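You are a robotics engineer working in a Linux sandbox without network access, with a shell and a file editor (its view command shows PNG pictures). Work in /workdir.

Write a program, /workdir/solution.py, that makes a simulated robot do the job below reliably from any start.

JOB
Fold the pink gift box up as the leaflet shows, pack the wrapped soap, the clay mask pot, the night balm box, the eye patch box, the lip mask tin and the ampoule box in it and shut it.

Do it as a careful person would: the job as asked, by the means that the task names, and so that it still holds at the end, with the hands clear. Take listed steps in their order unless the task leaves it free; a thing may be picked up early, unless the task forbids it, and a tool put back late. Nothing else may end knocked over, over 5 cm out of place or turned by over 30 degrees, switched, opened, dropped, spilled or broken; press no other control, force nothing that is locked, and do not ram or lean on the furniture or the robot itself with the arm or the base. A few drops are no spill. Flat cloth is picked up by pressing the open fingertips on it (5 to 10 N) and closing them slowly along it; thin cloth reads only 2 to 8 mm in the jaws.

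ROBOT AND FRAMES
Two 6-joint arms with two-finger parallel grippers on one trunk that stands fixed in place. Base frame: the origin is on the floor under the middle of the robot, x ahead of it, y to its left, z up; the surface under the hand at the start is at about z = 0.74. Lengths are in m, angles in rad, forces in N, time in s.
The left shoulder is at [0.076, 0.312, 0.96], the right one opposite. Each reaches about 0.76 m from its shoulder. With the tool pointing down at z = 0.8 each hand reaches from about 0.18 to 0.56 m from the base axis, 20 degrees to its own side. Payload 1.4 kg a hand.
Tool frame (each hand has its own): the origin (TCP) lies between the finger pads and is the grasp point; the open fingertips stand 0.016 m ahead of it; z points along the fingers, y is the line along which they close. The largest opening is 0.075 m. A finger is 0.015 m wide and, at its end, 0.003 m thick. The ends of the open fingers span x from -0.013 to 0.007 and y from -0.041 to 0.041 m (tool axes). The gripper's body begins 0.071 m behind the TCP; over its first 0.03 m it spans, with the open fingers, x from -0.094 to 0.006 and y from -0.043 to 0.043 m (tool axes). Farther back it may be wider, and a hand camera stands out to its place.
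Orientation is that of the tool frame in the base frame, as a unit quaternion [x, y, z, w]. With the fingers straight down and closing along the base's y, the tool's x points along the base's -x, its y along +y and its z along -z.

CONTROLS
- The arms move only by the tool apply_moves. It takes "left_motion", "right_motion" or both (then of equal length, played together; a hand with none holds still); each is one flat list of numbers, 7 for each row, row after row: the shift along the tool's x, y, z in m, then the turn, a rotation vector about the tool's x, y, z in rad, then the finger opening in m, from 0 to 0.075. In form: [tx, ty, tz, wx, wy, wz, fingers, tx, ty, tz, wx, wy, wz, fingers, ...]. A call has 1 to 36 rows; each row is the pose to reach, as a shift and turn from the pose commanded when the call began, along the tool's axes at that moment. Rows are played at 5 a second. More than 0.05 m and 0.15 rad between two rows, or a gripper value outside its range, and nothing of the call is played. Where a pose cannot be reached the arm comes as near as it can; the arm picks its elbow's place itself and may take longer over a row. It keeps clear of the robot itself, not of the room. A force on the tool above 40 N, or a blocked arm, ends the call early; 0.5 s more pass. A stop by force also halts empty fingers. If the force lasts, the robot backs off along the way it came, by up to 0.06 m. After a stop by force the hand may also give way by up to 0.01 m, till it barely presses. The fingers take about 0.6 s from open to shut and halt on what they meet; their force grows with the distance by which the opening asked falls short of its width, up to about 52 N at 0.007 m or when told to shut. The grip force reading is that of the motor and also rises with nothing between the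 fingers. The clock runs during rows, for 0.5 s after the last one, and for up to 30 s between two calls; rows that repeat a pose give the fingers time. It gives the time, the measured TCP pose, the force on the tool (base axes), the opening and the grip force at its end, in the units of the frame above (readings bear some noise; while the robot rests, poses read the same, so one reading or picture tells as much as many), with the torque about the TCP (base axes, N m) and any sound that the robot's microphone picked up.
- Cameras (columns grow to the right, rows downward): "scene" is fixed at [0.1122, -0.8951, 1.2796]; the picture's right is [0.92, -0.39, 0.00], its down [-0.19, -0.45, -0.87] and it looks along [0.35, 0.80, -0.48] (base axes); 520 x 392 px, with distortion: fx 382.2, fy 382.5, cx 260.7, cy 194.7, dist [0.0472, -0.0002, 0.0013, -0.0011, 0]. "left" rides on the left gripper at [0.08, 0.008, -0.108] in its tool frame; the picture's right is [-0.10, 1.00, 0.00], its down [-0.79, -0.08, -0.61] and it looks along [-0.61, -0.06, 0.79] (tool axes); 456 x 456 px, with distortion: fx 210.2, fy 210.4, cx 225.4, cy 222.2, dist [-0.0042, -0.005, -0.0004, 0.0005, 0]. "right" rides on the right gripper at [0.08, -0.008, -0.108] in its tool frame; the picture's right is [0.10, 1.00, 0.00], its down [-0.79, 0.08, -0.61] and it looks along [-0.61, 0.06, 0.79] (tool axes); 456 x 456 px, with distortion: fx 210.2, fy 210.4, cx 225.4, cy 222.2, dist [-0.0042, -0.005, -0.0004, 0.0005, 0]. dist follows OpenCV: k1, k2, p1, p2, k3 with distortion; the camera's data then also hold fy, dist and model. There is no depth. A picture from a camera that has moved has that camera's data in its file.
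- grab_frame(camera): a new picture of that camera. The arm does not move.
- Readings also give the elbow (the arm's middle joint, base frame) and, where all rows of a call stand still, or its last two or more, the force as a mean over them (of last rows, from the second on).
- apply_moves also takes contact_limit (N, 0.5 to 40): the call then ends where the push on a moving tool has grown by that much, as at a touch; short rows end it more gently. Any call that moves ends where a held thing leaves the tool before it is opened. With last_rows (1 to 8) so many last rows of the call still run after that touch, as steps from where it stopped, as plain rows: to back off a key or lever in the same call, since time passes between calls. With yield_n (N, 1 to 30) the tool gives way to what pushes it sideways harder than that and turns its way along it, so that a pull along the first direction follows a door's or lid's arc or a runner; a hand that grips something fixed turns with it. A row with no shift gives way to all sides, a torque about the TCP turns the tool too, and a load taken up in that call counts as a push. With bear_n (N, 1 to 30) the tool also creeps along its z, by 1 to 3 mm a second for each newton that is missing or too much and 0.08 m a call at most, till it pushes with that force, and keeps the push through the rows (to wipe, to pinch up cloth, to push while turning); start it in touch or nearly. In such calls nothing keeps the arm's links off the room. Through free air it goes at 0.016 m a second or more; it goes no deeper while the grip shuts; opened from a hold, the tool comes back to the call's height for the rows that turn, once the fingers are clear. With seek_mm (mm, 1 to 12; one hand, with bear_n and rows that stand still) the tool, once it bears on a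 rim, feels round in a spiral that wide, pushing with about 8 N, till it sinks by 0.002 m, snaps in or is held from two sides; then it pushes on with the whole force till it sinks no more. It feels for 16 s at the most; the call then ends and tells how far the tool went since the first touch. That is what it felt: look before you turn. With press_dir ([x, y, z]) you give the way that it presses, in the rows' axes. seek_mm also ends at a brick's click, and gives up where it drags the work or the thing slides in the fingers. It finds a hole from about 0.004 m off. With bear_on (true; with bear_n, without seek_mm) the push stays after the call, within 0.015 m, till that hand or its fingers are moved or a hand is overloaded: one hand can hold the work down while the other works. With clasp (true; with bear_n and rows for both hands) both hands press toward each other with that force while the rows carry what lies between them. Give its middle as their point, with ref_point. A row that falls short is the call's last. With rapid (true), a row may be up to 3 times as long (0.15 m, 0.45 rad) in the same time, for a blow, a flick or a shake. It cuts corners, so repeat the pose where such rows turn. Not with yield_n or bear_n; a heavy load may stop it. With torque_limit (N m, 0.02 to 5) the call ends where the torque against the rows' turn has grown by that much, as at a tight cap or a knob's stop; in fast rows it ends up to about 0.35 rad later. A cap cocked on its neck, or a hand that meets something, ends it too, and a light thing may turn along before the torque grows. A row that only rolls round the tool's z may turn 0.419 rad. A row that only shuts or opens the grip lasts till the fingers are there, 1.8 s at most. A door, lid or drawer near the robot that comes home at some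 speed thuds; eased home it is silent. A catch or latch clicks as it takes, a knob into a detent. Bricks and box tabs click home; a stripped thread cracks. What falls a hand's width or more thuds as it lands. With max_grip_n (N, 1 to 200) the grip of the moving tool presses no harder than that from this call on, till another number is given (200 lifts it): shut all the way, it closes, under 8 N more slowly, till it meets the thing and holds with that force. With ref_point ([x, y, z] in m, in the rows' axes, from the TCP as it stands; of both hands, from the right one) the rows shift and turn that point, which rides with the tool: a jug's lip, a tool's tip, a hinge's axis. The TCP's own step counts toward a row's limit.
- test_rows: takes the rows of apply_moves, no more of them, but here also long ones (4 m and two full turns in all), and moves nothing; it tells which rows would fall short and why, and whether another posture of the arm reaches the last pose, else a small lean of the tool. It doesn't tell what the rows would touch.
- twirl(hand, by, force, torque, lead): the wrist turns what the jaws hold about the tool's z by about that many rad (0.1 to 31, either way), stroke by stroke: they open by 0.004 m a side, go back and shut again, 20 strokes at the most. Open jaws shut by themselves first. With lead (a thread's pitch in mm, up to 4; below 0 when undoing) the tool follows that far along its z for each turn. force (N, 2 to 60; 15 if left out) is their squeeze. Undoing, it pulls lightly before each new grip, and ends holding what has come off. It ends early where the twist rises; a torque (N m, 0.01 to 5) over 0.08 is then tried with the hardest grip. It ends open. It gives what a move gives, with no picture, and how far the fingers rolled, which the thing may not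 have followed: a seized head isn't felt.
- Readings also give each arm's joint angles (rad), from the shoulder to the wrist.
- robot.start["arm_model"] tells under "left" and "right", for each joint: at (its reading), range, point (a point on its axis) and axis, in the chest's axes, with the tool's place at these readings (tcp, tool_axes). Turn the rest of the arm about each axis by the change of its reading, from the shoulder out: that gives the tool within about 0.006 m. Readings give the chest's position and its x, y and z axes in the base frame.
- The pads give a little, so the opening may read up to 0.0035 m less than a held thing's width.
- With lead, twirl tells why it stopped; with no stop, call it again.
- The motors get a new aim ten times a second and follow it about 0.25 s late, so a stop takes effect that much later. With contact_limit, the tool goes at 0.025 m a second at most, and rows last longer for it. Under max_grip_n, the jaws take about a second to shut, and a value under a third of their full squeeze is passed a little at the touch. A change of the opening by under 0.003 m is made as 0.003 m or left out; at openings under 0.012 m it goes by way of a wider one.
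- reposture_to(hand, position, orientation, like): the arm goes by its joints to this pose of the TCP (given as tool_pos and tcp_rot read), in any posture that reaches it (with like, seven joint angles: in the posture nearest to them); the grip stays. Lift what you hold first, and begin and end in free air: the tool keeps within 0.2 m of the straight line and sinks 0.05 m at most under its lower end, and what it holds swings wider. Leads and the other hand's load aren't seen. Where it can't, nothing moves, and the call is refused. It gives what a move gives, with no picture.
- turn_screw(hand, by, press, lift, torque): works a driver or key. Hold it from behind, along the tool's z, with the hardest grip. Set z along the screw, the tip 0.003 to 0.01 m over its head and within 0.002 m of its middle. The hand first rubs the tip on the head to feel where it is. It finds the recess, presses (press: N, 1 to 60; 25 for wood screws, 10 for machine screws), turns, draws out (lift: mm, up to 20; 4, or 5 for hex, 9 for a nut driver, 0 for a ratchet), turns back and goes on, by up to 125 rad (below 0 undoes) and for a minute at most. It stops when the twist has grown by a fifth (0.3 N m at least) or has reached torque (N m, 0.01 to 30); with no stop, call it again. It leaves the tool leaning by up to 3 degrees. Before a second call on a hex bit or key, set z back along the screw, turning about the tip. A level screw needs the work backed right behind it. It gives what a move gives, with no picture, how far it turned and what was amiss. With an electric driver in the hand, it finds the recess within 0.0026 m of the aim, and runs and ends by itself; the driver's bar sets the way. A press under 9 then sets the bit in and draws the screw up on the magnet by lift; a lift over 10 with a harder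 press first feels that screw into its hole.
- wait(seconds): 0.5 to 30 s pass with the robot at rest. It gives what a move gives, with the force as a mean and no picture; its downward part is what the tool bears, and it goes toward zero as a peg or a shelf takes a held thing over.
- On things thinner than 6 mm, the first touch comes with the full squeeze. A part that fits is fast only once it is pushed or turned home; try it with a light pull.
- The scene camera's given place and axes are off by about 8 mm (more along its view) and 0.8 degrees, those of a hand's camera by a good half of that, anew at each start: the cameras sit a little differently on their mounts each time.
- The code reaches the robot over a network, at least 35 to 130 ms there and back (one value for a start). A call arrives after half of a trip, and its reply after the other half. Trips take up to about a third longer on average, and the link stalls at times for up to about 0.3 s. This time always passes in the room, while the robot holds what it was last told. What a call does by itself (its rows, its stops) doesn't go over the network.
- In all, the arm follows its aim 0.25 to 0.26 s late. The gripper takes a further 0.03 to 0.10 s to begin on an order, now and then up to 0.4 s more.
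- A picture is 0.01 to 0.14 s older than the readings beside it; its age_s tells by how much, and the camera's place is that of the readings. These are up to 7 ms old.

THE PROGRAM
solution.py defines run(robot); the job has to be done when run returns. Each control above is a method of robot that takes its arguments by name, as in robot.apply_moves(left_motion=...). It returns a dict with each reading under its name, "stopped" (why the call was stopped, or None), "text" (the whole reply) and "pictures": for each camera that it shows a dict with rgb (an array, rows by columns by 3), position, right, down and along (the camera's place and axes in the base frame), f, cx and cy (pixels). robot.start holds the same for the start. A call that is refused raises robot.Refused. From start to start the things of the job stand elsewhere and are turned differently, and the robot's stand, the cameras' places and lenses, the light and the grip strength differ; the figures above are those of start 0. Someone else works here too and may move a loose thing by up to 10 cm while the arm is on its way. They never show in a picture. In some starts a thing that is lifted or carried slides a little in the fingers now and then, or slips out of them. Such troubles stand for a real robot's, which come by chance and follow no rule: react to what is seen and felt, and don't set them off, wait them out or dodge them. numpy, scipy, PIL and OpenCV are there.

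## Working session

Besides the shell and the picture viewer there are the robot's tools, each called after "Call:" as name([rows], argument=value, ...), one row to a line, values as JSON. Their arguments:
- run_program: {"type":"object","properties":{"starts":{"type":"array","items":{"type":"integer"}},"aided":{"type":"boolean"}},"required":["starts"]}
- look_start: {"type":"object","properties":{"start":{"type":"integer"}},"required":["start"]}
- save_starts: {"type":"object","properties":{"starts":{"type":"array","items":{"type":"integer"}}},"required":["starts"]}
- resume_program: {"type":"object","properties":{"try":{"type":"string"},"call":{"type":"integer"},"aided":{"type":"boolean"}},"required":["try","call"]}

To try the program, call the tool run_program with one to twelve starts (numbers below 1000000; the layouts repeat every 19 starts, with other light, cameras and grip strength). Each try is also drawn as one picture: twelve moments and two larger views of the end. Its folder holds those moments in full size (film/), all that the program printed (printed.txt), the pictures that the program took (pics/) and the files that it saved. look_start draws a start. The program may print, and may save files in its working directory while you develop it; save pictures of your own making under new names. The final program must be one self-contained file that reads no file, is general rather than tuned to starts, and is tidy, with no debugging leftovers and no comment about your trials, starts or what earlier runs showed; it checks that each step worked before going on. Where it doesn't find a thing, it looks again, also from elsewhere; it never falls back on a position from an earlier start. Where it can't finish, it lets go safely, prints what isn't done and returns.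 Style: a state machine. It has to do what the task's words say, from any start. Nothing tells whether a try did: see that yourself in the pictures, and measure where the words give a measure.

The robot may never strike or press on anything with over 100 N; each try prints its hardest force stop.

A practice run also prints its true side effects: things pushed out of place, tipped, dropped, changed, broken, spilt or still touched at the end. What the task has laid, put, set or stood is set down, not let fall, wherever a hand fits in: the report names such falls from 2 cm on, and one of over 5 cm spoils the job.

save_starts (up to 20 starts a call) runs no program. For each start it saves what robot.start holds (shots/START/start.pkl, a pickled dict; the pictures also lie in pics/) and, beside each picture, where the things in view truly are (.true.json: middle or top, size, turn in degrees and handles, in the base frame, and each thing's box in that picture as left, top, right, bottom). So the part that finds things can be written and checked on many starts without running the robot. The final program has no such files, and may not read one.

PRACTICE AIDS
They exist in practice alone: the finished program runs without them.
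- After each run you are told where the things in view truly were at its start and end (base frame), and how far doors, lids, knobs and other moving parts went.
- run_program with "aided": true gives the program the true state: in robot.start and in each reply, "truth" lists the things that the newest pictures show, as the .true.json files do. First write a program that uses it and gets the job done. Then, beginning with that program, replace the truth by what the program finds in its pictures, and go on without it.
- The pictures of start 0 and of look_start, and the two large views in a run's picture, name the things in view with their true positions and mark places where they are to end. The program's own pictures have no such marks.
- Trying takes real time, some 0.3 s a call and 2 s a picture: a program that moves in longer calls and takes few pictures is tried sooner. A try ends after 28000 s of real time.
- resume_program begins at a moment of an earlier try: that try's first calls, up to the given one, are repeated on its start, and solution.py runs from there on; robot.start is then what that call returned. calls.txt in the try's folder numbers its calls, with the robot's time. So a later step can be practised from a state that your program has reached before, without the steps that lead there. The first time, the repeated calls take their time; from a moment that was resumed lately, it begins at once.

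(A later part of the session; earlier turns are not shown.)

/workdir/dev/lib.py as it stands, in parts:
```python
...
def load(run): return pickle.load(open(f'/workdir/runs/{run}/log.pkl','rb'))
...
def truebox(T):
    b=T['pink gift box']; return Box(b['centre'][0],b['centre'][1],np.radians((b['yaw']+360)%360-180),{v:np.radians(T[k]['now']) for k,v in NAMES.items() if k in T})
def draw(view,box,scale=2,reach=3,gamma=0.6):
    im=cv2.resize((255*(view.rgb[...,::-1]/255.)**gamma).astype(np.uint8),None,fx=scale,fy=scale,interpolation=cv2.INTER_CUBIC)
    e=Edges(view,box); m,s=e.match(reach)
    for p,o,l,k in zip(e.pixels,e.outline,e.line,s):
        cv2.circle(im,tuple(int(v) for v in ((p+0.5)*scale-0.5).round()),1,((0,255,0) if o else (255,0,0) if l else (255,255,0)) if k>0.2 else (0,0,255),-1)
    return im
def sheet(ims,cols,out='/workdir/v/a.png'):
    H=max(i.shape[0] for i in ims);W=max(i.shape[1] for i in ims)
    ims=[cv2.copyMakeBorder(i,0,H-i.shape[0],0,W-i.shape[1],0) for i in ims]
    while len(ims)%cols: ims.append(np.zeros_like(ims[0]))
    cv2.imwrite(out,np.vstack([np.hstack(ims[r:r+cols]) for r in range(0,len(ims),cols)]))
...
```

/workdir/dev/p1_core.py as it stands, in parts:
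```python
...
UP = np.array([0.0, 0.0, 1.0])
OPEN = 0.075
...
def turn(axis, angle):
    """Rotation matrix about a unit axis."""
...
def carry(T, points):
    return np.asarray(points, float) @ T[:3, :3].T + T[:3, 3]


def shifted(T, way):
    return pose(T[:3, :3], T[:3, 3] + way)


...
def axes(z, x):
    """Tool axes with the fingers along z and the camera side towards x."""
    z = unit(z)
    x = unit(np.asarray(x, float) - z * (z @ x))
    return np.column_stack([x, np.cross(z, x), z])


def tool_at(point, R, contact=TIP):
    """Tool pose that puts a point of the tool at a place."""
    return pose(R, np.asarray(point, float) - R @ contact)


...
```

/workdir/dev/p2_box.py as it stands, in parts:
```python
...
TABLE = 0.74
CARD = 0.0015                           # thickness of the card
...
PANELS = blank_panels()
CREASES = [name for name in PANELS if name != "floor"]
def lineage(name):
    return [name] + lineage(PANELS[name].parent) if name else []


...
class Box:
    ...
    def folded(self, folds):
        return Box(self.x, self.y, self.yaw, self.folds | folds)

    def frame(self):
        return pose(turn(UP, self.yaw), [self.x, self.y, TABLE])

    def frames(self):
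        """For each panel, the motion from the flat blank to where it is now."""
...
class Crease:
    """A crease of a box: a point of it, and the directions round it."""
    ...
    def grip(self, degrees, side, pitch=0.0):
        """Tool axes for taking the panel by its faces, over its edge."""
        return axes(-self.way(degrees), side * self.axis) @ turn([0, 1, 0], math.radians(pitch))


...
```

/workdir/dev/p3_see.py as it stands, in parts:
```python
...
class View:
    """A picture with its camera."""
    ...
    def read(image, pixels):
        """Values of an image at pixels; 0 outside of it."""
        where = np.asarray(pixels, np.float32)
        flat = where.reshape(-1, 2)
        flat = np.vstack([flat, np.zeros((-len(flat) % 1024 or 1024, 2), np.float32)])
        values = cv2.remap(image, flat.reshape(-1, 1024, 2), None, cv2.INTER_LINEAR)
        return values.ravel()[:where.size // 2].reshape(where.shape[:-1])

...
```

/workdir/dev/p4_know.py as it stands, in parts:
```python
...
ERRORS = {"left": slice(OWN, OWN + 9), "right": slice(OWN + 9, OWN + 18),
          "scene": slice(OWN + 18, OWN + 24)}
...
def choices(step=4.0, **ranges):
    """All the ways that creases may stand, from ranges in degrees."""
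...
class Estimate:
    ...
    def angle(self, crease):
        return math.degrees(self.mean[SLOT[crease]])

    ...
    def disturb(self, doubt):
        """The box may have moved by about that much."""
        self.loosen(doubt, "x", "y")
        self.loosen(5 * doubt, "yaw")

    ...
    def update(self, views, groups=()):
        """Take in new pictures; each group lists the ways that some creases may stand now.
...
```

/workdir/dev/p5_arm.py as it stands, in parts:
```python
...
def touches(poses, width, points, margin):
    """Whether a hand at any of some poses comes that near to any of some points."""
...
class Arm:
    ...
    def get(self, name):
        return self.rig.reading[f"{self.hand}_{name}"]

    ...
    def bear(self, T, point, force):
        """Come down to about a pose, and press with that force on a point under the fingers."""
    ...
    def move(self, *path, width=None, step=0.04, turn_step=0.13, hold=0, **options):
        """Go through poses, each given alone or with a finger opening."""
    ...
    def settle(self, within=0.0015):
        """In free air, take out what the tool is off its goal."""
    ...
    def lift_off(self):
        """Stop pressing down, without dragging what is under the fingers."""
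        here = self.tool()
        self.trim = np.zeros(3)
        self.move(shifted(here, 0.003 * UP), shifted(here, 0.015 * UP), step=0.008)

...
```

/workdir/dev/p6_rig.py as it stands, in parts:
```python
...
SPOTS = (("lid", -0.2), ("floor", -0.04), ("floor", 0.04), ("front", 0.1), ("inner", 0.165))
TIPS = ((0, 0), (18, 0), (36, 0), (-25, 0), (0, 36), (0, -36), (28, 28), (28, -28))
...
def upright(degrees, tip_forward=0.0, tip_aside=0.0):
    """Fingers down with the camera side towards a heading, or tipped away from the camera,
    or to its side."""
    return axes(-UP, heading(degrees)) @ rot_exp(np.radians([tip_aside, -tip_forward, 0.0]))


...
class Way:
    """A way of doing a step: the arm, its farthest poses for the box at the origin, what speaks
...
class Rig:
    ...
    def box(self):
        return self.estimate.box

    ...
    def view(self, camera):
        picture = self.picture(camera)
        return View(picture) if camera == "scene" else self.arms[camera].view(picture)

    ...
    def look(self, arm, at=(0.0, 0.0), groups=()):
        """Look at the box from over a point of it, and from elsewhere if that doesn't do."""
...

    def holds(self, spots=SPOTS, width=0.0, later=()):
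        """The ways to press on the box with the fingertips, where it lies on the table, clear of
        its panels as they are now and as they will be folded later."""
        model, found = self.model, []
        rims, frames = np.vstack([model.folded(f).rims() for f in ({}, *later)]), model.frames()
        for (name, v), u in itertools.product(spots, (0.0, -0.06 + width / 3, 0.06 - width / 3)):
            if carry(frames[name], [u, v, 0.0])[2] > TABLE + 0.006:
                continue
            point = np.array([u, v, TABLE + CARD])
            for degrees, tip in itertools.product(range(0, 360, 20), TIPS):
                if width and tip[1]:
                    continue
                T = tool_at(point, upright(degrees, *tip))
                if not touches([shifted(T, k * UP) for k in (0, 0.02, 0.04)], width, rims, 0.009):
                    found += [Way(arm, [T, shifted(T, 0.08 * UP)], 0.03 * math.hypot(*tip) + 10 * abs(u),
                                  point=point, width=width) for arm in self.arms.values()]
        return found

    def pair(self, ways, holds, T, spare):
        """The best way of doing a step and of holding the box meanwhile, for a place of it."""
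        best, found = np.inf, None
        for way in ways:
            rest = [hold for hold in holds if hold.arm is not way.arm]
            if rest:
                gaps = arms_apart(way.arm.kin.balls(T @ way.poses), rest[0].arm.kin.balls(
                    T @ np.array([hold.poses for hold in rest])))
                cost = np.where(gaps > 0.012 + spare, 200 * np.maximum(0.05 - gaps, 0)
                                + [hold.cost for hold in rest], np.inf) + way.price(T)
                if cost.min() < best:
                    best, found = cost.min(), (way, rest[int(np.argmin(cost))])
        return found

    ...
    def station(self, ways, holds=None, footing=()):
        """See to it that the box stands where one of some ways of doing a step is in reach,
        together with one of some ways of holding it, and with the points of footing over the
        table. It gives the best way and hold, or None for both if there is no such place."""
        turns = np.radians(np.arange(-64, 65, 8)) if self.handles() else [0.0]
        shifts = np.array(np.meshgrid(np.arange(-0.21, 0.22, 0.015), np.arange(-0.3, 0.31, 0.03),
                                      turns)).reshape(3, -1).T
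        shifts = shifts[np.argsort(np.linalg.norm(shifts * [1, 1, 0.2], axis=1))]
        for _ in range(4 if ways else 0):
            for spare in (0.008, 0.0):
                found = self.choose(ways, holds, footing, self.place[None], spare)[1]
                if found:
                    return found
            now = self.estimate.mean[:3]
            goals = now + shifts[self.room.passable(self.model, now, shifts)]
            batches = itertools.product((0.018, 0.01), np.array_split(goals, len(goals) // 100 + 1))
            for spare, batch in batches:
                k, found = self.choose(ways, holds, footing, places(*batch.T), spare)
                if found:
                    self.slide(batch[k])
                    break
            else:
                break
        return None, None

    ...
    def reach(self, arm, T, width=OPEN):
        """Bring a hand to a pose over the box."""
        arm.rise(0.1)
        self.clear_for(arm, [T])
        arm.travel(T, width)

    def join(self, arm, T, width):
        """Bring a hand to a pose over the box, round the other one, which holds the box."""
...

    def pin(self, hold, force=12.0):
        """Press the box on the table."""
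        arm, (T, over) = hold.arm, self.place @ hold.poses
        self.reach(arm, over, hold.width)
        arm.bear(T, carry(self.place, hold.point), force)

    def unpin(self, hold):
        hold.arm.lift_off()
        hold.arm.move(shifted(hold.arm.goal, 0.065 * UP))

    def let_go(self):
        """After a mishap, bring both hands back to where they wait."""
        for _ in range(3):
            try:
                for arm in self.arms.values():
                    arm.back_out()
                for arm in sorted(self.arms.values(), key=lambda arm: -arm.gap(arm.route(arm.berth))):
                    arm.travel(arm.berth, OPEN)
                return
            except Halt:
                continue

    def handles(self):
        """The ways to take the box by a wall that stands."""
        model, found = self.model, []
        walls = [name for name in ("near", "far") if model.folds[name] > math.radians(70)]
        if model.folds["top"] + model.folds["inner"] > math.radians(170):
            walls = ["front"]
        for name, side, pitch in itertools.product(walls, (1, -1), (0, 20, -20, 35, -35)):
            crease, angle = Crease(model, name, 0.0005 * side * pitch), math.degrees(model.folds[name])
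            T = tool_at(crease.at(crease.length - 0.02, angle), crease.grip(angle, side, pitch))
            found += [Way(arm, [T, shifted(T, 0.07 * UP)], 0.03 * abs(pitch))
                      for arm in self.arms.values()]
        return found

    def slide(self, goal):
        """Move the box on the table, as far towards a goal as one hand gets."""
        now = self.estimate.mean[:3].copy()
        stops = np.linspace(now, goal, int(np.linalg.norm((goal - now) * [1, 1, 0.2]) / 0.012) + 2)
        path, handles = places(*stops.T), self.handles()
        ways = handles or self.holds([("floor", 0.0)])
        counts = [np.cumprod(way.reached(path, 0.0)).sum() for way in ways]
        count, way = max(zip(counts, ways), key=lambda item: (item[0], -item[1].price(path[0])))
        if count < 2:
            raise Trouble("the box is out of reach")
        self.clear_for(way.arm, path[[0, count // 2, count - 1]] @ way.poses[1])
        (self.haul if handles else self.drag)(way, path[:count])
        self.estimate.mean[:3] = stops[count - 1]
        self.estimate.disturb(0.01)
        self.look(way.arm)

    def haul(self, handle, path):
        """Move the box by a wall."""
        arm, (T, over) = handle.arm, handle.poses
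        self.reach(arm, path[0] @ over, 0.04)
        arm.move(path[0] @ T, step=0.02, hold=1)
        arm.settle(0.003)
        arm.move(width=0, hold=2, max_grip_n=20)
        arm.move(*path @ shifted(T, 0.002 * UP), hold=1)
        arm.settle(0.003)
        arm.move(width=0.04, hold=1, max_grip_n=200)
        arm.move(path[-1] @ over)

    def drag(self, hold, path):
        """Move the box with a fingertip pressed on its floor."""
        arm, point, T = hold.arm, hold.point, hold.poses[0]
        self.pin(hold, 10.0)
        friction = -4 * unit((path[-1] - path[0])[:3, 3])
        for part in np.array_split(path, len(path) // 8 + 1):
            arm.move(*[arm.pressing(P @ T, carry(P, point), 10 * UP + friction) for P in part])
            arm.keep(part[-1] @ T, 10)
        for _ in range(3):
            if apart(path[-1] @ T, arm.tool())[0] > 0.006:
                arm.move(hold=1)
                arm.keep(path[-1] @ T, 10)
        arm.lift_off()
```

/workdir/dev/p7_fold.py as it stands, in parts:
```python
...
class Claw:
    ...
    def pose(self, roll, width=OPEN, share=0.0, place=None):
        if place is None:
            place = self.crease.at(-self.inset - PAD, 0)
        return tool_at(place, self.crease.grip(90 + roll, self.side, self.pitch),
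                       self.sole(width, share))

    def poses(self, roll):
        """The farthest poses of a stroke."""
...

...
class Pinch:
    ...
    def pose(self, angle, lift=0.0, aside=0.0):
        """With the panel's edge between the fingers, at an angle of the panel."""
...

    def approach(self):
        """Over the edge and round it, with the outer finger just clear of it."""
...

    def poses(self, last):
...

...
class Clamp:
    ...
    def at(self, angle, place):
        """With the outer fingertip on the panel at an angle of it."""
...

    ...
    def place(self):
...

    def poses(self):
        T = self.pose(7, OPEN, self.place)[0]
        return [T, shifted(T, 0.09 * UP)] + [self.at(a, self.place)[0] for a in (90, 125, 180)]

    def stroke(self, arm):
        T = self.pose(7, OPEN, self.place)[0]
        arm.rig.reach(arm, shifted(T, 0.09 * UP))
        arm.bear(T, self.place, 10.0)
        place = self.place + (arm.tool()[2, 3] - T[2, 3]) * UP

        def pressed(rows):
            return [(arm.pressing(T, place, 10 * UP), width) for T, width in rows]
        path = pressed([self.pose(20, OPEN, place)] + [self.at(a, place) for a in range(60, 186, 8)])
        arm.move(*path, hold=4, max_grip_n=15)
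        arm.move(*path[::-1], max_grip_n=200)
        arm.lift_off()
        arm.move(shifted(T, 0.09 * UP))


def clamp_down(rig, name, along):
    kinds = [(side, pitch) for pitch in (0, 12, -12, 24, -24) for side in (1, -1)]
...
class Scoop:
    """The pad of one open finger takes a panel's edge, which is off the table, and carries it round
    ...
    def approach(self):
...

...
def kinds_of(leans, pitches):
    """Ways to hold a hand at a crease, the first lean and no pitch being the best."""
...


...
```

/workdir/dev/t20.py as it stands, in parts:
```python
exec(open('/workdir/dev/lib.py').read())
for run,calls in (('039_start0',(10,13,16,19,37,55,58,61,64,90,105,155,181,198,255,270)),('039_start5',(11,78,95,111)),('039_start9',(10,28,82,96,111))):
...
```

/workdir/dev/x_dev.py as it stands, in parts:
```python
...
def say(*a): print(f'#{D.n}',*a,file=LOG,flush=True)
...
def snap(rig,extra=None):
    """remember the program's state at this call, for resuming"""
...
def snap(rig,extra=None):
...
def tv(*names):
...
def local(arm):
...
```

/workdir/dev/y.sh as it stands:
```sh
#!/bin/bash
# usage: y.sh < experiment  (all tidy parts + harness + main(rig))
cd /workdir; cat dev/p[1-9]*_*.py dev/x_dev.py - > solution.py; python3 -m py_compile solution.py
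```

```bash
cd /workdir; cat >> dev/lib.py <<'EOF'
import io
class _U(pickle.Unpickler):
    def persistent_load(s,i): return globals()[i]
def Unpick(b): return _U(io.BytesIO(b)).load()
def replay(L,n,k=0):
    """estimate before, views and groups of the look that ended at call n"""
    E,vs,groups=Unpick(L[n]['updates'][k]); views=[]
    for i,(cam,given,pivot,gain,free) in enumerate(vs):
        m=max(j for j in L if j<=n and cam in L[j]['pics'])
        v=View(L[m]['pics'][cam],cam); v.pose=v.given=given; v.pivot,v.gain,v.free=pivot,gain,free.astype(np.float32); views.append(v)
    return E,views,groups
def looks(L): return [n for n in L if 'updates' in L[n]]
EOF
cat > dev/rl.py <<'EOF'
exec(open('/workdir/dev/lib.py').read())
L=load(sys.argv[1]); ims=[]
for n in map(int,sys.argv[2:]):
    E,views,groups=replay(L,n); ok=E.update(views,groups); b=truebox(L[n]['T'])
    print(n,ok,round(E.agreement,2),(E.mean[:3]-[b.x,b.y,b.yaw])*[1000,1000,57.3],{k:round(E.angle(k)) for k in CREASES if abs(E.angle(k))>1.5})
    for h in ERRORS: print('  ',h,E.mean[ERRORS[h]]*(np.r_[[57.3]*6,[1000]*3] if h!='scene' else np.repeat([1000,57.3],3)))
    ims+=[draw(v,E.box) if v.camera!='scene' else draw(v,E.box,3)[300:1200,300:1200] for v in views]
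sheet(ims,2)
EOF
python3 dev/rl.py 053_start5 535
```

```text
535 True 0.59 [  1.575 -10.214   0.035] {'front': 89, 'top': 90, 'inner': 90, 'near': 91, 'near front ear': 90, 'near back ear': 79, 'near wing': 11, 'far': 92, 'far front ear': 90, 'far back ear': 77, 'far wing': 96}
   left [  0.588   0.072   0.217  -1.416   2.06   -0.194 -10.962   0.01    3.032]
   right [-0.026 -0.165 -0.013 -2.301  1.719 -4.894 -7.3    1.209  0.528]
   scene [ 3.789  2.58  -7.399 -0.18  -0.518 -0.446]
```

View /workdir/v/a.png

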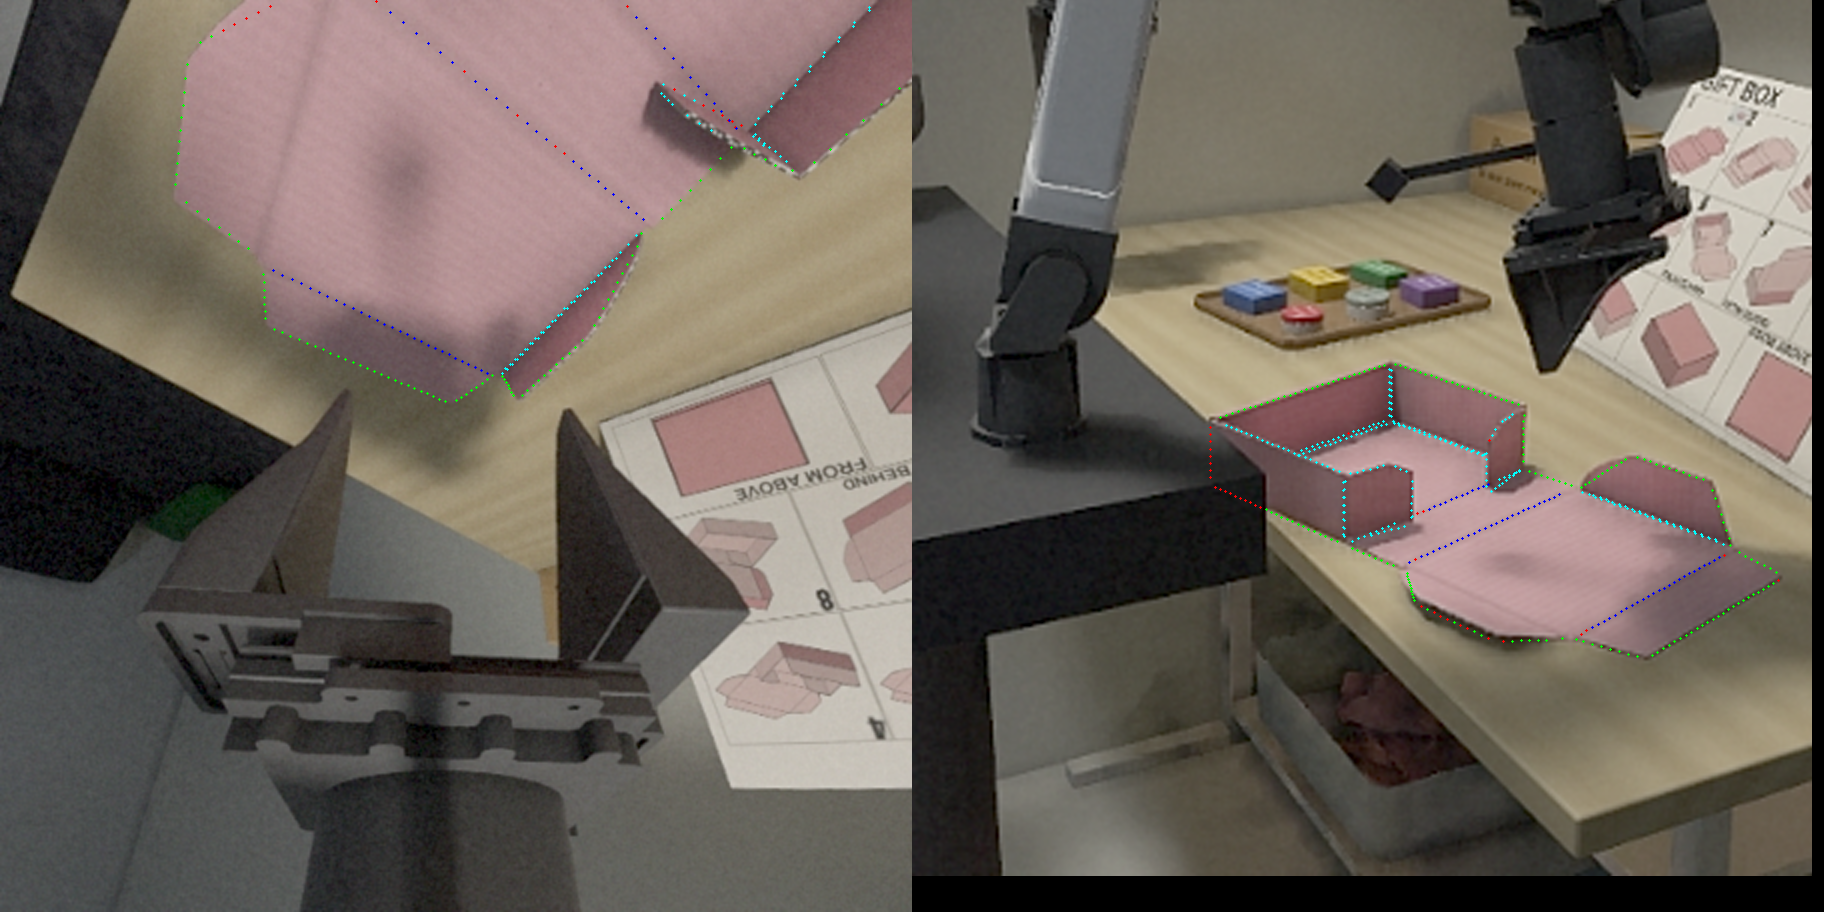

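```bash
cd /workdir; python3 - <<'EOF'
p7=open('dev/p7_fold.py').read()
p7=p7.replace('''        T = self.pose(7, OPEN, self.place)[0]
        return [T, shifted(T, 0.09 * UP)] + [self.at(a, self.place)[0] for a in (90, 125, 180)]
''','''        T = self.pose(7, OPEN, self.place)[0]
        return [shifted(T, 0.014 * self.crease.out + z * UP) for z in (0.08, 0.011)] + [T] + [
            self.at(angle, self.place)[0] for angle in (90, 125, 180)]
''').replace('''        T = self.pose(7, OPEN, self.place)[0]
        arm.rig.reach(arm, shifted(T, 0.09 * UP))
        arm.bear(T''','''        over, beside, T = self.poses()[:3]
        arm.rig.reach(arm, over)
        arm.move(beside, step=0.025)
        arm.bear(T''').replace("        arm.move(shifted(T, 0.09 * UP))\n\n\ndef clamp_down","        arm.move(over)\n\n\ndef clamp_down")
open('dev/p7_fold.py','w').write(p7)
EOF
cat > /tmp/e.py <<'EOF'
RESUME=('053_start5',649)
class Raise(Scoop):
    def __init__(s,box,side,lean,pitch):
        c=Crease(box,'back'); c.length=0.194
        Scoop.__init__(s,c,math.degrees(box.folds['back']),92,side,lean,pitch)
    def path(s):
        angles=np.linspace(s.first,s.last,int((s.last-s.first)/4)+2)
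        return list(map(s.pose,angles,np.interp(angles,[20,60],[0.012,0.006])))
    def retreat(s):
        return [*map(s.pose,np.linspace(s.last,42,12)[1:]),shifted(s.pose(42),0.04*UP)]
def main(rig,extra):
    E=rig.estimate
    def show(arm): say('S',local(arm),f"w {arm.get('gripper_width')*1000:.0f}",np.round(arm.get('force')),tv('back','lid','flap','near wing','far wing'))
    clamp_down(rig,'flap',0)
    E.disturb(0.005); rig.look(rig.right,(0,-0.22),[choices(3,flap=(50,110))]); snap(rig,1)
    way,hold=rig.station([Way(rig.right,Raise(rig.model,*k).poses(),c,kind=k) for k,c in kinds_of((15,7),(0,15,-15)).items()],rig.handles(),[[0,0,0]])
    say(way.kind); snap(rig,1)
    L,R=hold.arm,way.arm; T,over=rig.place@hold.poses
    rig.reach(L,over,0.04); L.move(T,step=0.02,hold=1); L.settle(0.003); L.move(width=0,hold=2,max_grip_n=25); L.move(shifted(T,-0.002*UP)); show(L)
    S=Raise(rig.box,*way.kind); over,near,down=S.approach(); rig.join(R,over,OPEN); R.move(near,step=0.025,hold=1); R.settle(); R.move(down,S.path()[0],step=0.01,hold=1); show(R)
    P_=S.path()
    for k in range(0,len(P_),3): R.move(*P_[k:k+3]); show(R)
    R.move(*S.retreat()); show(R)
    L.move(width=0.04,hold=1,max_grip_n=200); L.move(shifted(T,0.07*UP))
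    E.disturb(0.005); rig.look(L,(0,-0.03),[choices(5,back=(0,70),lid=(0,20))]); snap(rig,1)
EOF
dev/y.sh < /tmp/e.py
```

```text
(no output)
```

Call:
resume_program(try="053_start5", call=649, aided=true)

```text
start 5: the program ran to its end; ended at 1052 s after 53 calls; force stops 0; side effects: none; picture: runs/054_start5/film.png
truly, at the start (base frame, m): pink gift box middle [0.446, -0.199, 0.741], turned 176.0 degrees; wrapped soap middle [0.505, 0.244, 0.755], turned -86.0 degrees; pink gift box inside top [0.446, -0.2, 0.742], turned 176.0 degrees; clay mask pot middle [0.52, 0.155, 0.755], turned -69.0 degrees; night balm box middle [0.599, 0.169, 0.755], turned -87.0 degrees; eye patch box middle [0.426, 0.231, 0.754], turned -77.0 degrees; lip mask tin middle [0.441, 0.142, 0.753], turned -90.0 degrees; ampoule box middle [0.584, 0.257, 0.753], turned -78.0 degrees; pink gift box right front ear middle [0.332, -0.089, 0.741], turned to -0.0 degrees (shut 90.0, open 0.0); pink gift box right side middle [0.324, -0.19, 0.741], turned to 0.0 degrees (shut 90.0, open 0.0); goods tray middle [0.512, 0.2, 0.747], turned -81.0 degrees; pink gift box inner wall middle [0.458, -0.042, 0.741], turned to -0.0 degrees (shut 90.0, open 0.0); pink gift box wall top middle [0.456, -0.07, 0.741], turned to -0.0 degrees (shut 90.0, open 0.0); pink gift box front wall middle [0.453, -0.099, 0.741], turned to -0.0 degrees (shut 90.0, open 0.0); pink gift box right back ear middle [0.317, -0.29, 0.741], turned to 0.0 degrees (shut 90.0, open 0.0); pink gift box back wall middle [0.438, -0.299, 0.741], turned to -0.0 degrees (shut 90.0, open 0.0)
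truly, at the end (base frame, m): pink gift box middle [0.364, -0.141, 0.741], turned -168.0 degrees; wrapped soap middle [0.505, 0.244, 0.755], turned -86.0 degrees; pink gift box inside top [0.364, -0.143, 0.742], turned -168.0 degrees; clay mask pot middle [0.52, 0.155, 0.755], turned -69.0 degrees; night balm box middle [0.599, 0.169, 0.755], turned -87.0 degrees; eye patch box middle [0.426, 0.231, 0.754], turned -77.0 degrees; lip mask tin middle [0.441, 0.142, 0.753], turned -90.0 degrees; ampoule box middle [0.584, 0.257, 0.753], turned -78.0 degrees; pink gift box wall top middle [0.348, -0.07, 0.793], turned to 79.6 degrees (shut 90.0, open 0.0); pink gift box inner wall middle [0.349, -0.073, 0.768], turned to 99.5 degrees (shut 90.0, open 0.0); pink gift box front wall middle [0.348, -0.068, 0.767], turned to 89.5 degrees (shut 90.0, open 0.0); pink gift box right front ear middle [0.283, -0.085, 0.767], turned to 89.6 degrees (shut 90.0, open 0.0); pink gift box left side middle [0.458, -0.121, 0.767], turned to 89.1 degrees (shut 90.0, open 0.0); pink gift box lid flap middle [0.419, -0.397, 0.785], turned to 94.8 degrees (shut 90.0, open 0.0); pink gift box right side middle [0.269, -0.162, 0.767], turned to 89.1 degrees (shut 90.0, open 0.0); pink gift box lid middle [0.405, -0.334, 0.752], turned to 9.2 degrees (shut 90.0, open 0.0)
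truly, parts that move: pink gift box right front ear turns from 90 (shut) to 0 (open) degrees: -0 at the start, -0 to 90 on the way, 89.6 at the end; pink gift box right side turns from 90 (shut) to 0 (open) degrees: 0 at the start, 0 to 89.2 on the way, 89.1 at the end; pink gift box inner wall turns from 90 (shut) to 0 (open) degrees: -0 at the start, -0 to 99.5 on the way, 99.5 at the end; pink gift box wall top turns from 90 (shut) to 0 (open) degrees: -0 at the start, -0 to 86.4 on the way, 79.6 at the end; pink gift box front wall turns from 90 (shut) to 0 (open) degrees: -0 at the start, -0 to 90.5 on the way, 89.5 at the end; pink gift box right back ear turns from 90 (shut) to 0 (open) degrees: 0 at the start, 0 to 78.7 on the way, 78.4 at the end; pink gift box back wall turns from 90 (shut) to 0 (open) degrees: -0 at the start, -0.3 to 0.5 on the way, -0 at the end; pink gift box lid turns from 90 (shut) to 0 (open) degrees: 0 at the start, -1.6 to 40.4 on the way, 9.2 at the end
```

```bash
cd /workdir; cat > dev/lid.sh <<'EOF'
#!/bin/bash
# trace of the last run without the finished creases
cd /workdir; d=${2:-$(ls runs | tail -1)}
sed -E 's/ (near|far|front|top|inner|nfe|ffe|nbe|fbe)[= ][-0-9/?.]+//g' runs/$d/log.txt | grep -vE "${1:- tip \[}" | cut -c1-170
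EOF
chmod +x dev/lid.sh; dev/lid.sh
```

```text
#667 LOOK good True 0.64 at 0.345 -0.207 19 err [ 0.5 -4.8 -0.8] flap 101/95 nw 97/94 fw 94/92 0.5s
#667 SNAP
#677 LOOK good True 0.56 at 0.364 -0.144 12 err [ 2.4 -0.2  0.4] flap 98/95? nw 96/94? fw 94/92? 0.2s
#677 (1, 15, -15)
#677 SNAP
#683 S [ 2 77 32] w 6 [-7.  6.  4.] back=-0.0? lid=0.0? flap=94.8? nw=93.8? fw=92.3?
#688 S [   6 -237   10] w 75 [ 4. -7.  1.] back=-0.0? lid=-0.0 flap=94.9 nw=93.8 fw=92.3
#689 S [   7 -235   34] w 75 [ 1. -4. -3.] back=-0.0? lid=4.7 flap=94.9 nw=93.8 fw=92.3
#690 S [   7 -225   71] w 75 [ 1. -4. -2.] back=-0.0? lid=13.0 flap=94.9 nw=93.8 fw=92.3
#691 S [   8 -207  105] w 75 [ 0. -3. -1.] back=-0.0? lid=26.9 flap=94.9 nw=93.8 fw=92.3
#692 S [   7 -179  136] w 75 [-0. -2. -2.] back=-0.0? lid=40.4 flap=94.9 nw=93.8 fw=92.3?
#693 S [   7 -145  160] w 75 [-0. -1. -2.] back=-0.0? lid=40.4? flap=94.9? nw=93.8? fw=92.3?
#694 S [   8 -109  179] w 75 [ 4. -0. -1.] back=-0.0? lid=40.4? flap=94.9? nw=93.8? fw=92.3?
#695 S [  6 -70 189] w 75 [ 2.  0. -3.] back=-0.0? lid=40.4? flap=94.9? nw=93.8? fw=92.3?
#696 S [  2 -31 194] w 75 [4. 1. 2.] back=-0.0? lid=40.4? flap=94.9? nw=93.8? fw=92.3?
#697 S [   9 -191  170] w 75 [ 0.  1. -2.] back=-0.0? lid=40.4? flap=94.8 nw=93.8? fw=92.3?
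#702 LOOK BAD False 0.39 at 0.364 -0.144 12 err [-0.6 -1.2  0.4] back 5/-0? lid 0/9 flap 98/95 nw 96/94? fw 94/92? 0.9s
#702 SNAP
```

```bash
cd /workdir
cat > /tmp/e.py <<'EOF'
RESUME=('054_start5',677)
class Hoist:
    def __init__(s,box,wing,pitch):
        s.box,s.wing=box,wing; s.sign=PANELS[wing].out[0]
        F=box.frame()[:3,:3]; s.inward=-s.sign*F[:,0]
        s.axes=F@upright(-90,-pitch)
        s.axes=turn(F[:,1],-s.sign*math.radians(3))@s.axes
    def pose(s,back,lid):
        T=s.box.folded({'back':math.radians(back),'lid':math.radians(lid)}).frames()[s.wing]
        return tool_at(carry(T,[s.sign*0.1235,-0.2405,0]),s.axes,[0.001,0,0.009])
    def path(s,*stops):
        return [s.pose(*p) for a,b in zip(stops,stops[1:]) for p in np.linspace(a,b,int(np.abs(np.subtract(a,b)).max()/5)+2)[1:]]
    def poses(s): return [s.pose(0,0),shifted(s.pose(0,0),0.07*UP),s.pose(45,0),s.pose(92,3),s.pose(45,42),shifted(s.pose(42,20),0.05*UP)]
def main(rig,extra):
    E=rig.estimate
    def show(arm): say('S',local(arm),f"w {arm.get('gripper_width')*1000:.0f}",np.round(arm.get('force')),tv('back','lid','flap','near wing','far wing'))
    kinds=[(w,p) for w in ('near wing','far wing') for p in (12,0)]
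    later=[{'back':math.radians(95)}]
    way,hold=rig.station([Way(rig.right,Hoist(rig.model,*k).poses(),0.1*abs(k[1]-12),kind=k) for k in kinds],rig.holds([('floor',0.04),('floor',0.0)],later=later),[[0,0,0]])
    say(way.kind,hold.point,hold.poses[0][:3,2]); snap(rig,1)
    rig.pin(hold); R=way.arm; S=Hoist(rig.box,*way.kind)
    rig.join(R,shifted(S.pose(0,0),0.07*UP),0.022); R.move(shifted(S.pose(0,0),0.03*UP),hold=1); R.settle(); R.move(S.pose(0,0),step=0.015,hold=1); show(R)
    R.move(width=0,hold=2,max_grip_n=7); show(R)
    stops=[(0,0),(20,0),(40,0),(60,0),(80,2),(94,4),(70,20),(45,42),(42,20)]
    for a,b in zip(stops,stops[1:]): R.move(*S.path(a,b),hold=1); show(R)
    R.move(shifted(R.goal,0.007*S.inward),R.goal,step=0.004); show(R)
    R.move(width=0.016,hold=1,max_grip_n=200); R.move(shifted(R.goal,-0.05*S.axes[:,2])); show(R)
    rig.unpin(hold)
    E.disturb(0.005); rig.look(hold.arm,(0,-0.05),[choices(5,back=(0,70),lid=(0,40))]); snap(rig,1)
EOF
dev/y.sh < /tmp/e.py
```

```text
(no output)
```

Call:
resume_program(try="054_start5", call=677, aided=true)

```text
start 5: the program crashed; ended at 1015 s after 0 calls; force stops 0; side effects: none; picture: runs/055_start5/film.png
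truly, at the start (base frame, m): pink gift box middle [0.446, -0.199, 0.741], turned 176.0 degrees; wrapped soap middle [0.505, 0.244, 0.755], turned -86.0 degrees; pink gift box inside top [0.446, -0.2, 0.742], turned 176.0 degrees; clay mask pot middle [0.52, 0.155, 0.755], turned -69.0 degrees; night balm box middle [0.599, 0.169, 0.755], turned -87.0 degrees; eye patch box middle [0.426, 0.231, 0.754], turned -77.0 degrees; lip mask tin middle [0.441, 0.142, 0.753], turned -90.0 degrees; ampoule box middle [0.584, 0.257, 0.753], turned -78.0 degrees; pink gift box right front ear middle [0.332, -0.089, 0.741], turned to -0.0 degrees (shut 90.0, open 0.0); pink gift box right side middle [0.324, -0.19, 0.741], turned to 0.0 degrees (shut 90.0, open 0.0); goods tray middle [0.512, 0.2, 0.747], turned -81.0 degrees; pink gift box inner wall middle [0.458, -0.042, 0.741], turned to -0.0 degrees (shut 90.0, open 0.0); pink gift box wall top middle [0.456, -0.07, 0.741], turned to -0.0 degrees (shut 90.0, open 0.0); pink gift box front wall middle [0.453, -0.099, 0.741], turned to -0.0 degrees (shut 90.0, open 0.0); pink gift box right back ear middle [0.317, -0.29, 0.741], turned to 0.0 degrees (shut 90.0, open 0.0); pink gift box back wall middle [0.438, -0.299, 0.741], turned to -0.0 degrees (shut 90.0, open 0.0)
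truly, at the end (base frame, m): pink gift box middle [0.361, -0.142, 0.741], turned -168.0 degrees; wrapped soap middle [0.505, 0.244, 0.755], turned -86.0 degrees; pink gift box inside top [0.362, -0.143, 0.742], turned -168.0 degrees; clay mask pot middle [0.52, 0.155, 0.755], turned -69.0 degrees; night balm box middle [0.599, 0.169, 0.755], turned -87.0 degrees; eye patch box middle [0.426, 0.231, 0.754], turned -77.0 degrees; lip mask tin middle [0.441, 0.142, 0.753], turned -90.0 degrees; ampoule box middle [0.584, 0.257, 0.753], turned -78.0 degrees; pink gift box wall top middle [0.346, -0.071, 0.793], turned to 82.0 degrees (shut 90.0, open 0.0); pink gift box inner wall middle [0.346, -0.074, 0.768], turned to 97.1 degrees (shut 90.0, open 0.0); pink gift box left side middle [0.456, -0.121, 0.767], turned to 89.1 degrees (shut 90.0, open 0.0); pink gift box front wall middle [0.345, -0.069, 0.767], turned to 89.5 degrees (shut 90.0, open 0.0); pink gift box left back ear middle [0.446, -0.203, 0.767], turned to 77.7 degrees (shut 90.0, open 0.0); pink gift box right front ear middle [0.28, -0.085, 0.767], turned to 89.6 degrees (shut 90.0, open 0.0); pink gift box right side middle [0.267, -0.162, 0.767], turned to 89.2 degrees (shut 90.0, open 0.0); pink gift box right back ear middle [0.311, -0.232, 0.767], turned to 78.4 degrees (shut 90.0, open 0.0)
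truly, parts that move: pink gift box right front ear turns from 90 (shut) to 0 (open) degrees: -0 at the start, -0 to 89.6 on the way, 89.6 at the end; pink gift box right side turns from 90 (shut) to 0 (open) degrees: 0 at the start, 0 to 89.2 on the way, 89.2 at the end; pink gift box inner wall turns from 90 (shut) to 0 (open) degrees: -0 at the start, -0 to 97.1 on the way, 97.1 at the end; pink gift box wall top turns from 90 (shut) to 0 (open) degrees: -0 at the start, -0 to 84.7 on the way, 82 at the end; pink gift box front wall turns from 90 (shut) to 0 (open) degrees: -0 at the start, -0 to 90.4 on the way, 89.5 at the end; pink gift box right back ear turns from 90 (shut) to 0 (open) degrees: 0 at the start, 0 to 78.4 on the way, 78.4 at the end; pink gift box back wall turns from 90 (shut) to 0 (open) degrees: -0 at the start, -0 to 0.3 on the way, -0 at the end; pink gift box lid flap turns from 90 (shut) to 0 (open) degrees: 66.8 at the start, 66.8 to 172 on the way, 94.9 at the end
Traceback (most recent call last):
  File "solution.py", line 1849, in run
    try: main(rig) if extra is None else main(rig,extra)
                                         ~~~~^^^^^^^^^^^
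  File "solution.py", line 1927, in main
    way,hold=rig.station([Way(rig.right,Hoist(rig.model,*k).poses(),0.1*abs(k[1]-12),kind=k) for k in kinds],rig.holds([('floor',0.04),('floor',0.0)],later=later),[[0,0,0]])
             ~~~~~~~~~~~^^^^^^^^^^^^^^^^^^^^^^^^^^^^^^^^^^^^^^^^^^^^^^^^^^^^^^^^^^^^^^^^^^^^^^^^^^^^^^^^^^^^^^^^^^^^^^^^^^^^^^^^^^^^^^^^^^^^^^^^^^^^^^^^^^^^^^^^^^^^^^^^^^^^^
  File "solution.py", line 1189, in station
    found = self.choose(ways, holds, footing, self.place[None], spare)[1]
            ~~~~~~~~~~~^^^^^^^^^^^^^^^^^^^^^^^^^^^^^^^^^^^^^^^^^^^^^^^
  File "solution.py", line 1172, in choose
    near[own] = arm.reaches(T[k] @ np.array([hold.poses for hold in holds])[own],
                                   ~~~~~~~~~~~~~~~~~~~~~~~~~~~~~~~~~~~~~~~~^^^^^
IndexError: arrays used as indices must be of integer (or boolean) type
```

```bash
cd /workdir; dev/lid.sh
```

```text
(no output)
```

```bash
cd /workdir; python3 - <<'EOF'
p6=open('dev/p6_rig.py').read()
i=p6.index('    def handles(self):'); j=p6.index('    def slide(self, goal):')
p6=p6[:i]+'''    def handles(self, later=()):
        """The ways to take the box by a side that stands, clear of its other panels as they are
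        now and as they will be folded later."""
        model, found = self.model, []
        for name in ("near", "far"):
            angle = math.degrees(model.folds[name])
            own = [panel for panel in PANELS if name in lineage(panel)]
            rims = np.vstack([model.folded(folds).rims(*own) for folds in ({}, *later)])
            for side, pitch, along in itertools.product(
                    (1, -1) if angle > 70 else (), (0, 18, -18, 35, -35), (0.0, 0.025, -0.025)):
                crease = Crease(model, name, along)
                T = tool_at(crease.at(crease.length - 0.02, angle), crease.grip(angle, side, pitch))
                poses = [T, shifted(T, 0.07 * UP)]
                if (not touches(poses, 0.04, rims, 0.009)
                        and along * (T[:3, 0] @ crease.axis) > -0.001):
                    found += [Way(arm, poses, 0.03 * abs(pitch) + 10 * abs(along), point=None)
                              for arm in self.arms.values()]
        return found

'''+p6[j:]
i=p6.index('    def pin(self, hold'); j=p6.index('    def let_go')
p6=p6[:i]+'''    def pin(self, hold, force=12.0):
        """Press the box on the table, or take it by a side."""
        arm, (T, over) = hold.arm, self.place @ hold.poses
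        if hold.point is None:
            self.reach(arm, over, 0.04)
            arm.move(T, step=0.02, hold=1)
            arm.settle(0.003)
            arm.move(width=0, hold=2, max_grip_n=20)
        else:
            self.reach(arm, over, 0.0)
            arm.bear(T, carry(self.place, hold.point), force)

    def unpin(self, hold):
        if hold.point is None:
            hold.arm.move(width=0.04, hold=1, max_grip_n=200)
        else:
            hold.arm.lift_off()
        hold.arm.move(shifted(hold.arm.goal, 0.065 * UP))

'''+p6[j:]
i=p6.index('    def haul(self'); j=p6.index('    def drag(self')
p6=p6[:i]+'''    def haul(self, handle, path):
        """Move the box by a side."""
        self.pin(handle)
        handle.arm.move(*path @ shifted(handle.poses[0], 0.002 * UP), hold=1)
        handle.arm.settle(0.003)
        self.unpin(handle)

'''+p6[j:]
i=p6.index('    def holds(self'); j=p6.index('    def pair(self')
p6=p6[:i]+'''    def holds(self, spots=SPOTS, later=()):
        """The ways to press on the box with the shut fingertips, where it lies on the table, clear
        of its panels as they are now and as they will be folded later."""
        model, found = self.model, []
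        rims, frames = np.vstack([model.folded(f).rims() for f in ({}, *later)]), model.frames()
        for (name, v), u in itertools.product(spots, (0.0, -0.06, 0.06)):
            if carry(frames[name], [u, v, 0.0])[2] > TABLE + 0.006:
                continue
            point = np.array([u, v, TABLE + CARD])
            for degrees, tip in itertools.product(range(0, 360, 20), TIPS):
                T = tool_at(point, upright(degrees, *tip))
                if not touches([shifted(T, k * UP) for k in (0, 0.02, 0.04)], 0.0, rims, 0.009):
                    found += [Way(arm, [T, shifted(T, 0.08 * UP)],
                                  0.03 * math.hypot(*tip) + 10 * abs(u), point=point)
                              for arm in self.arms.values()]
        return found

'''+p6[j:]
p6=p6.replace("for _ in range(4 if ways else 0):","for _ in range(4 if ways and holds != [] else 0):")
open('dev/p6_rig.py','w').write(p6)
EOF
sed -i "s/rig.holds(\[('floor',0.04),('floor',0.0)\],later=later)/rig.handles(later)/; s/say(way.kind,hold.point,hold.poses\[0\]\[:3,2\])/say(way.kind,hold.poses[0][:3])/" /tmp/e.py; dev/y.sh < /tmp/e.py
```

```text
(no output)
```

Call:
resume_program(try="054_start5", call=677, aided=true)

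```text
start 5: the program ran to its end; ended at 1061 s after 28 calls; force stops 0; side effects: none; picture: runs/056_start5/film.png
truly, at the start (base frame, m): pink gift box middle [0.446, -0.199, 0.741], turned 176.0 degrees; wrapped soap middle [0.505, 0.244, 0.755], turned -86.0 degrees; pink gift box inside top [0.446, -0.2, 0.742], turned 176.0 degrees; clay mask pot middle [0.52, 0.155, 0.755], turned -69.0 degrees; night balm box middle [0.599, 0.169, 0.755], turned -87.0 degrees; eye patch box middle [0.426, 0.231, 0.754], turned -77.0 degrees; lip mask tin middle [0.441, 0.142, 0.753], turned -90.0 degrees; ampoule box middle [0.584, 0.257, 0.753], turned -78.0 degrees; pink gift box right front ear middle [0.332, -0.089, 0.741], turned to -0.0 degrees (shut 90.0, open 0.0); pink gift box right side middle [0.324, -0.19, 0.741], turned to 0.0 degrees (shut 90.0, open 0.0); goods tray middle [0.512, 0.2, 0.747], turned -81.0 degrees; pink gift box inner wall middle [0.458, -0.042, 0.741], turned to -0.0 degrees (shut 90.0, open 0.0); pink gift box wall top middle [0.456, -0.07, 0.741], turned to -0.0 degrees (shut 90.0, open 0.0); pink gift box front wall middle [0.453, -0.099, 0.741], turned to -0.0 degrees (shut 90.0, open 0.0); pink gift box right back ear middle [0.317, -0.29, 0.741], turned to 0.0 degrees (shut 90.0, open 0.0); pink gift box back wall middle [0.438, -0.299, 0.741], turned to -0.0 degrees (shut 90.0, open 0.0)
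truly, at the end (base frame, m): pink gift box middle [0.367, -0.143, 0.741], turned -169.0 degrees; wrapped soap middle [0.505, 0.244, 0.755], turned -86.0 degrees; pink gift box inside top [0.367, -0.145, 0.742], turned -169.0 degrees; clay mask pot middle [0.52, 0.155, 0.755], turned -69.0 degrees; night balm box middle [0.599, 0.169, 0.755], turned -87.0 degrees; eye patch box middle [0.426, 0.231, 0.754], turned -77.0 degrees; lip mask tin middle [0.441, 0.142, 0.753], turned -90.0 degrees; ampoule box middle [0.584, 0.257, 0.753], turned -78.0 degrees; pink gift box wall top middle [0.352, -0.072, 0.793], turned to 82.0 degrees (shut 90.0, open 0.0); pink gift box inner wall middle [0.353, -0.075, 0.768], turned to 97.1 degrees (shut 90.0, open 0.0); pink gift box front wall middle [0.352, -0.07, 0.767], turned to 89.5 degrees (shut 90.0, open 0.0); pink gift box right side middle [0.273, -0.162, 0.767], turned to 90.8 degrees (shut 90.0, open 0.0); pink gift box right back ear middle [0.315, -0.233, 0.766], turned to 78.4 degrees (shut 90.0, open 0.0); pink gift box left side middle [0.461, -0.124, 0.767], turned to 89.1 degrees (shut 90.0, open 0.0); pink gift box left back ear middle [0.45, -0.206, 0.767], turned to 77.6 degrees (shut 90.0, open 0.0); pink gift box left lid wing middle [0.503, -0.321, 0.76], turned to 73.6 degrees (shut 90.0, open 0.0)
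truly, parts that move: pink gift box right front ear turns from 90 (shut) to 0 (open) degrees: -0 at the start, -0 to 89.6 on the way, 89.6 at the end; pink gift box right side turns from 90 (shut) to 0 (open) degrees: 0 at the start, 0 to 90.8 on the way, 90.8 at the end; pink gift box inner wall turns from 90 (shut) to 0 (open) degrees: -0 at the start, -0 to 97.1 on the way, 97.1 at the end; pink gift box wall top turns from 90 (shut) to 0 (open) degrees: -0 at the start, -0 to 82 on the way, 82 at the end; pink gift box front wall turns from 90 (shut) to 0 (open) degrees: -0 at the start, -0 to 89.5 on the way, 89.5 at the end; pink gift box right back ear turns from 90 (shut) to 0 (open) degrees: 0 at the start, 0 to 78.4 on the way, 78.4 at the end; pink gift box back wall turns from 90 (shut) to 0 (open) degrees: -0 at the start, -0.1 to -0 on the way, -0 at the end; pink gift box left side turns from 90 (shut) to 0 (open) degrees: 89.1 at the start, 89.1 to 89.1 on the way, 89.1 at the end
```

```bash
cd /workdir; dev/lid.sh
```

```text
#677 ('far wing', 0) [[-0.005  1.    -0.007 -0.096]
 [ 0.819  0.    -0.574  0.034]
 [-0.574 -0.009 -0.819  0.786]]
#677 SNAP
#687 S [ 107 -241   32] w 23 [3. 1. 7.] back=-0.1? lid=0.1? flap=94.8 nw=93.8? fw=50.2
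#688 S [  97 -234   26] w 0 [-0. -0.  1.] back=-0.1? lid=0.0 flap=94.8 nw=93.8? fw=73.6
#689 S [  95 -215   75] w 0 [-0. -0. -3.] back=-0.1? lid=0.0? flap=94.8 nw=93.8? fw=73.6
#690 S [  95 -178  121] w 0 [-1. -0. -2.] back=-0.1? lid=0.0? flap=94.8? nw=93.8? fw=73.6
#691 S [  93 -126  150] w 0 [ 1.  0. -3.] back=-0.1? lid=0.0? flap=94.8? nw=93.8? fw=73.6
#692 S [ 91 -63 164] w 0 [-7. -2. -1.] back=-0.1? lid=0.0? flap=94.8? nw=93.8? fw=73.6?
#693 S [ 88 -18 156] w 0 [-6. -3. -1.] back=-0.1? lid=0.0? flap=94.8? nw=93.8? fw=73.6?
#694 S [ 87 -55 155] w 0 [7. 3. 1.] back=-0.1? lid=0.0? flap=94.8? nw=93.8? fw=73.6?
#695 S [ 89 -81 145] w 0 [6. 2. 1.] back=-0.1? lid=0.0? flap=94.8? nw=93.8? fw=73.6?
#696 S [  89 -136  142] w 0 [ 2.  0. -2.] back=-0.1? lid=0.0? flap=94.8? nw=93.8? fw=73.6
#697 S [  91 -136  144] w 0 [-7. -2. -1.] back=-0.1? lid=0.0? flap=94.8? nw=93.8? fw=73.6
#699 S [  94 -137  190] w 16 [ 1.  1. -2.] back=-0.0 lid=0.0? flap=94.8? nw=93.8? fw=73.6?
#705 LOOK good True 0.50 at 0.366 -0.145 11 err [-1.4 -0.1  0.5] flap 98/95? nw 96/94? fw 94/74? 1.0s
#705 SNAP
```

```bash
cd /workdir; dev/lid.sh "zzz" | head -16
```

```text
#677 ('far wing', 0) [[-0.005  1.    -0.007 -0.096]
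 [ 0.819  0.    -0.574  0.034]
 [-0.574 -0.009 -0.819  0.786]]
#677 SNAP
#678   travel<clear_for r tip [ 260 -381  199] err [ 0 -1 -1] w 75.0 g 0 F [ 3 -1  1] [361 -142 0 y12 t0] flap=95 nw=94 fw=92
#679   travel<reach l tip [ 264 -136  102] err [-1  4 -1] w 40.0 g 0 F [-3  5  0] [361 -142 0 y12 t0] nw=94
#680   pin l tip [ 265 -138   35] err [0 3 2] w 40.0 g 0 F [1 0 2] [361 -142 0 y12 t0]
#681   settle<pin l tip [ 264 -139   31] err [-1  1 -1] w 40.0 g 0 F [-3  5  2] [361 -142 0 y12 t0]
#682   pin l tip [ 264 -141   32] err [-1  0 -1] w 1.4 g 22 F [ 2 -3  3] [370 -141 0 y12 t0]
#683   travel<join r tip [ 498 -358   91] err [-5  1 -3] w 22.4 g 0 F [-7  0  0] [370 -141 0 y12 t0] flap=95 fw=92
#684   _run_code r tip [ 499 -359   53] err [-4  0 -1] w 22.4 g 0 F [0 0 2] [371 -141 0 y12 t0] flap=95 fw=92
#685   settle r tip [ 503 -358   53] err [ 0  0 -2] w 22.4 g 0 F [-6  0  0] [371 -141 0 y12 t0] flap=95 fw=92
#686   settle r tip [ 503 -359   53] err [ 0  0 -2] w 22.4 g 0 F [-2  0  0] [371 -141 0 y12 t0] flap=95 fw=92
#687   _run_code r tip [ 525 -357   32] err [22  2  7] w 22.7 g 2 F [3 1 7] [370 -142 0 y12 t0] flap=95 fw=50
#687 S [ 107 -241   32] w 23 [3. 1. 7.] back=-0.1? lid=0.1? flap=94.8 nw=93.8? fw=50.2
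#688   _run_code r tip [ 507 -357   26] err [3 1 1] w 0.0 g 2 F [0 0 1] [366 -144 0 y11 t0] flap=95 fw=74
```

```bash
cd /workdir; python3 - <<'EOF'
s=open('/tmp/e.py').read()
s=s.replace("rig.join(R,shifted(S.pose(0,0),0.07*UP),0.022); R.move(shifted(S.pose(0,0),0.03*UP),hold=1)","rig.join(R,shifted(S.pose(0,0),0.07*UP),0.04); E.disturb(0.006); E.update([rig.view('right'),rig.view('scene')]); S=Hoist(rig.box,*way.kind); R.move(shifted(S.pose(0,0),0.03*UP),hold=1)")
s=s.replace("0.1*abs(k[1]-12)","0.3*abs(k[1]-12)")
open('/tmp/e.py','w').write(s)
EOF
dev/y.sh < /tmp/e.py
```

```text
(no output)
```

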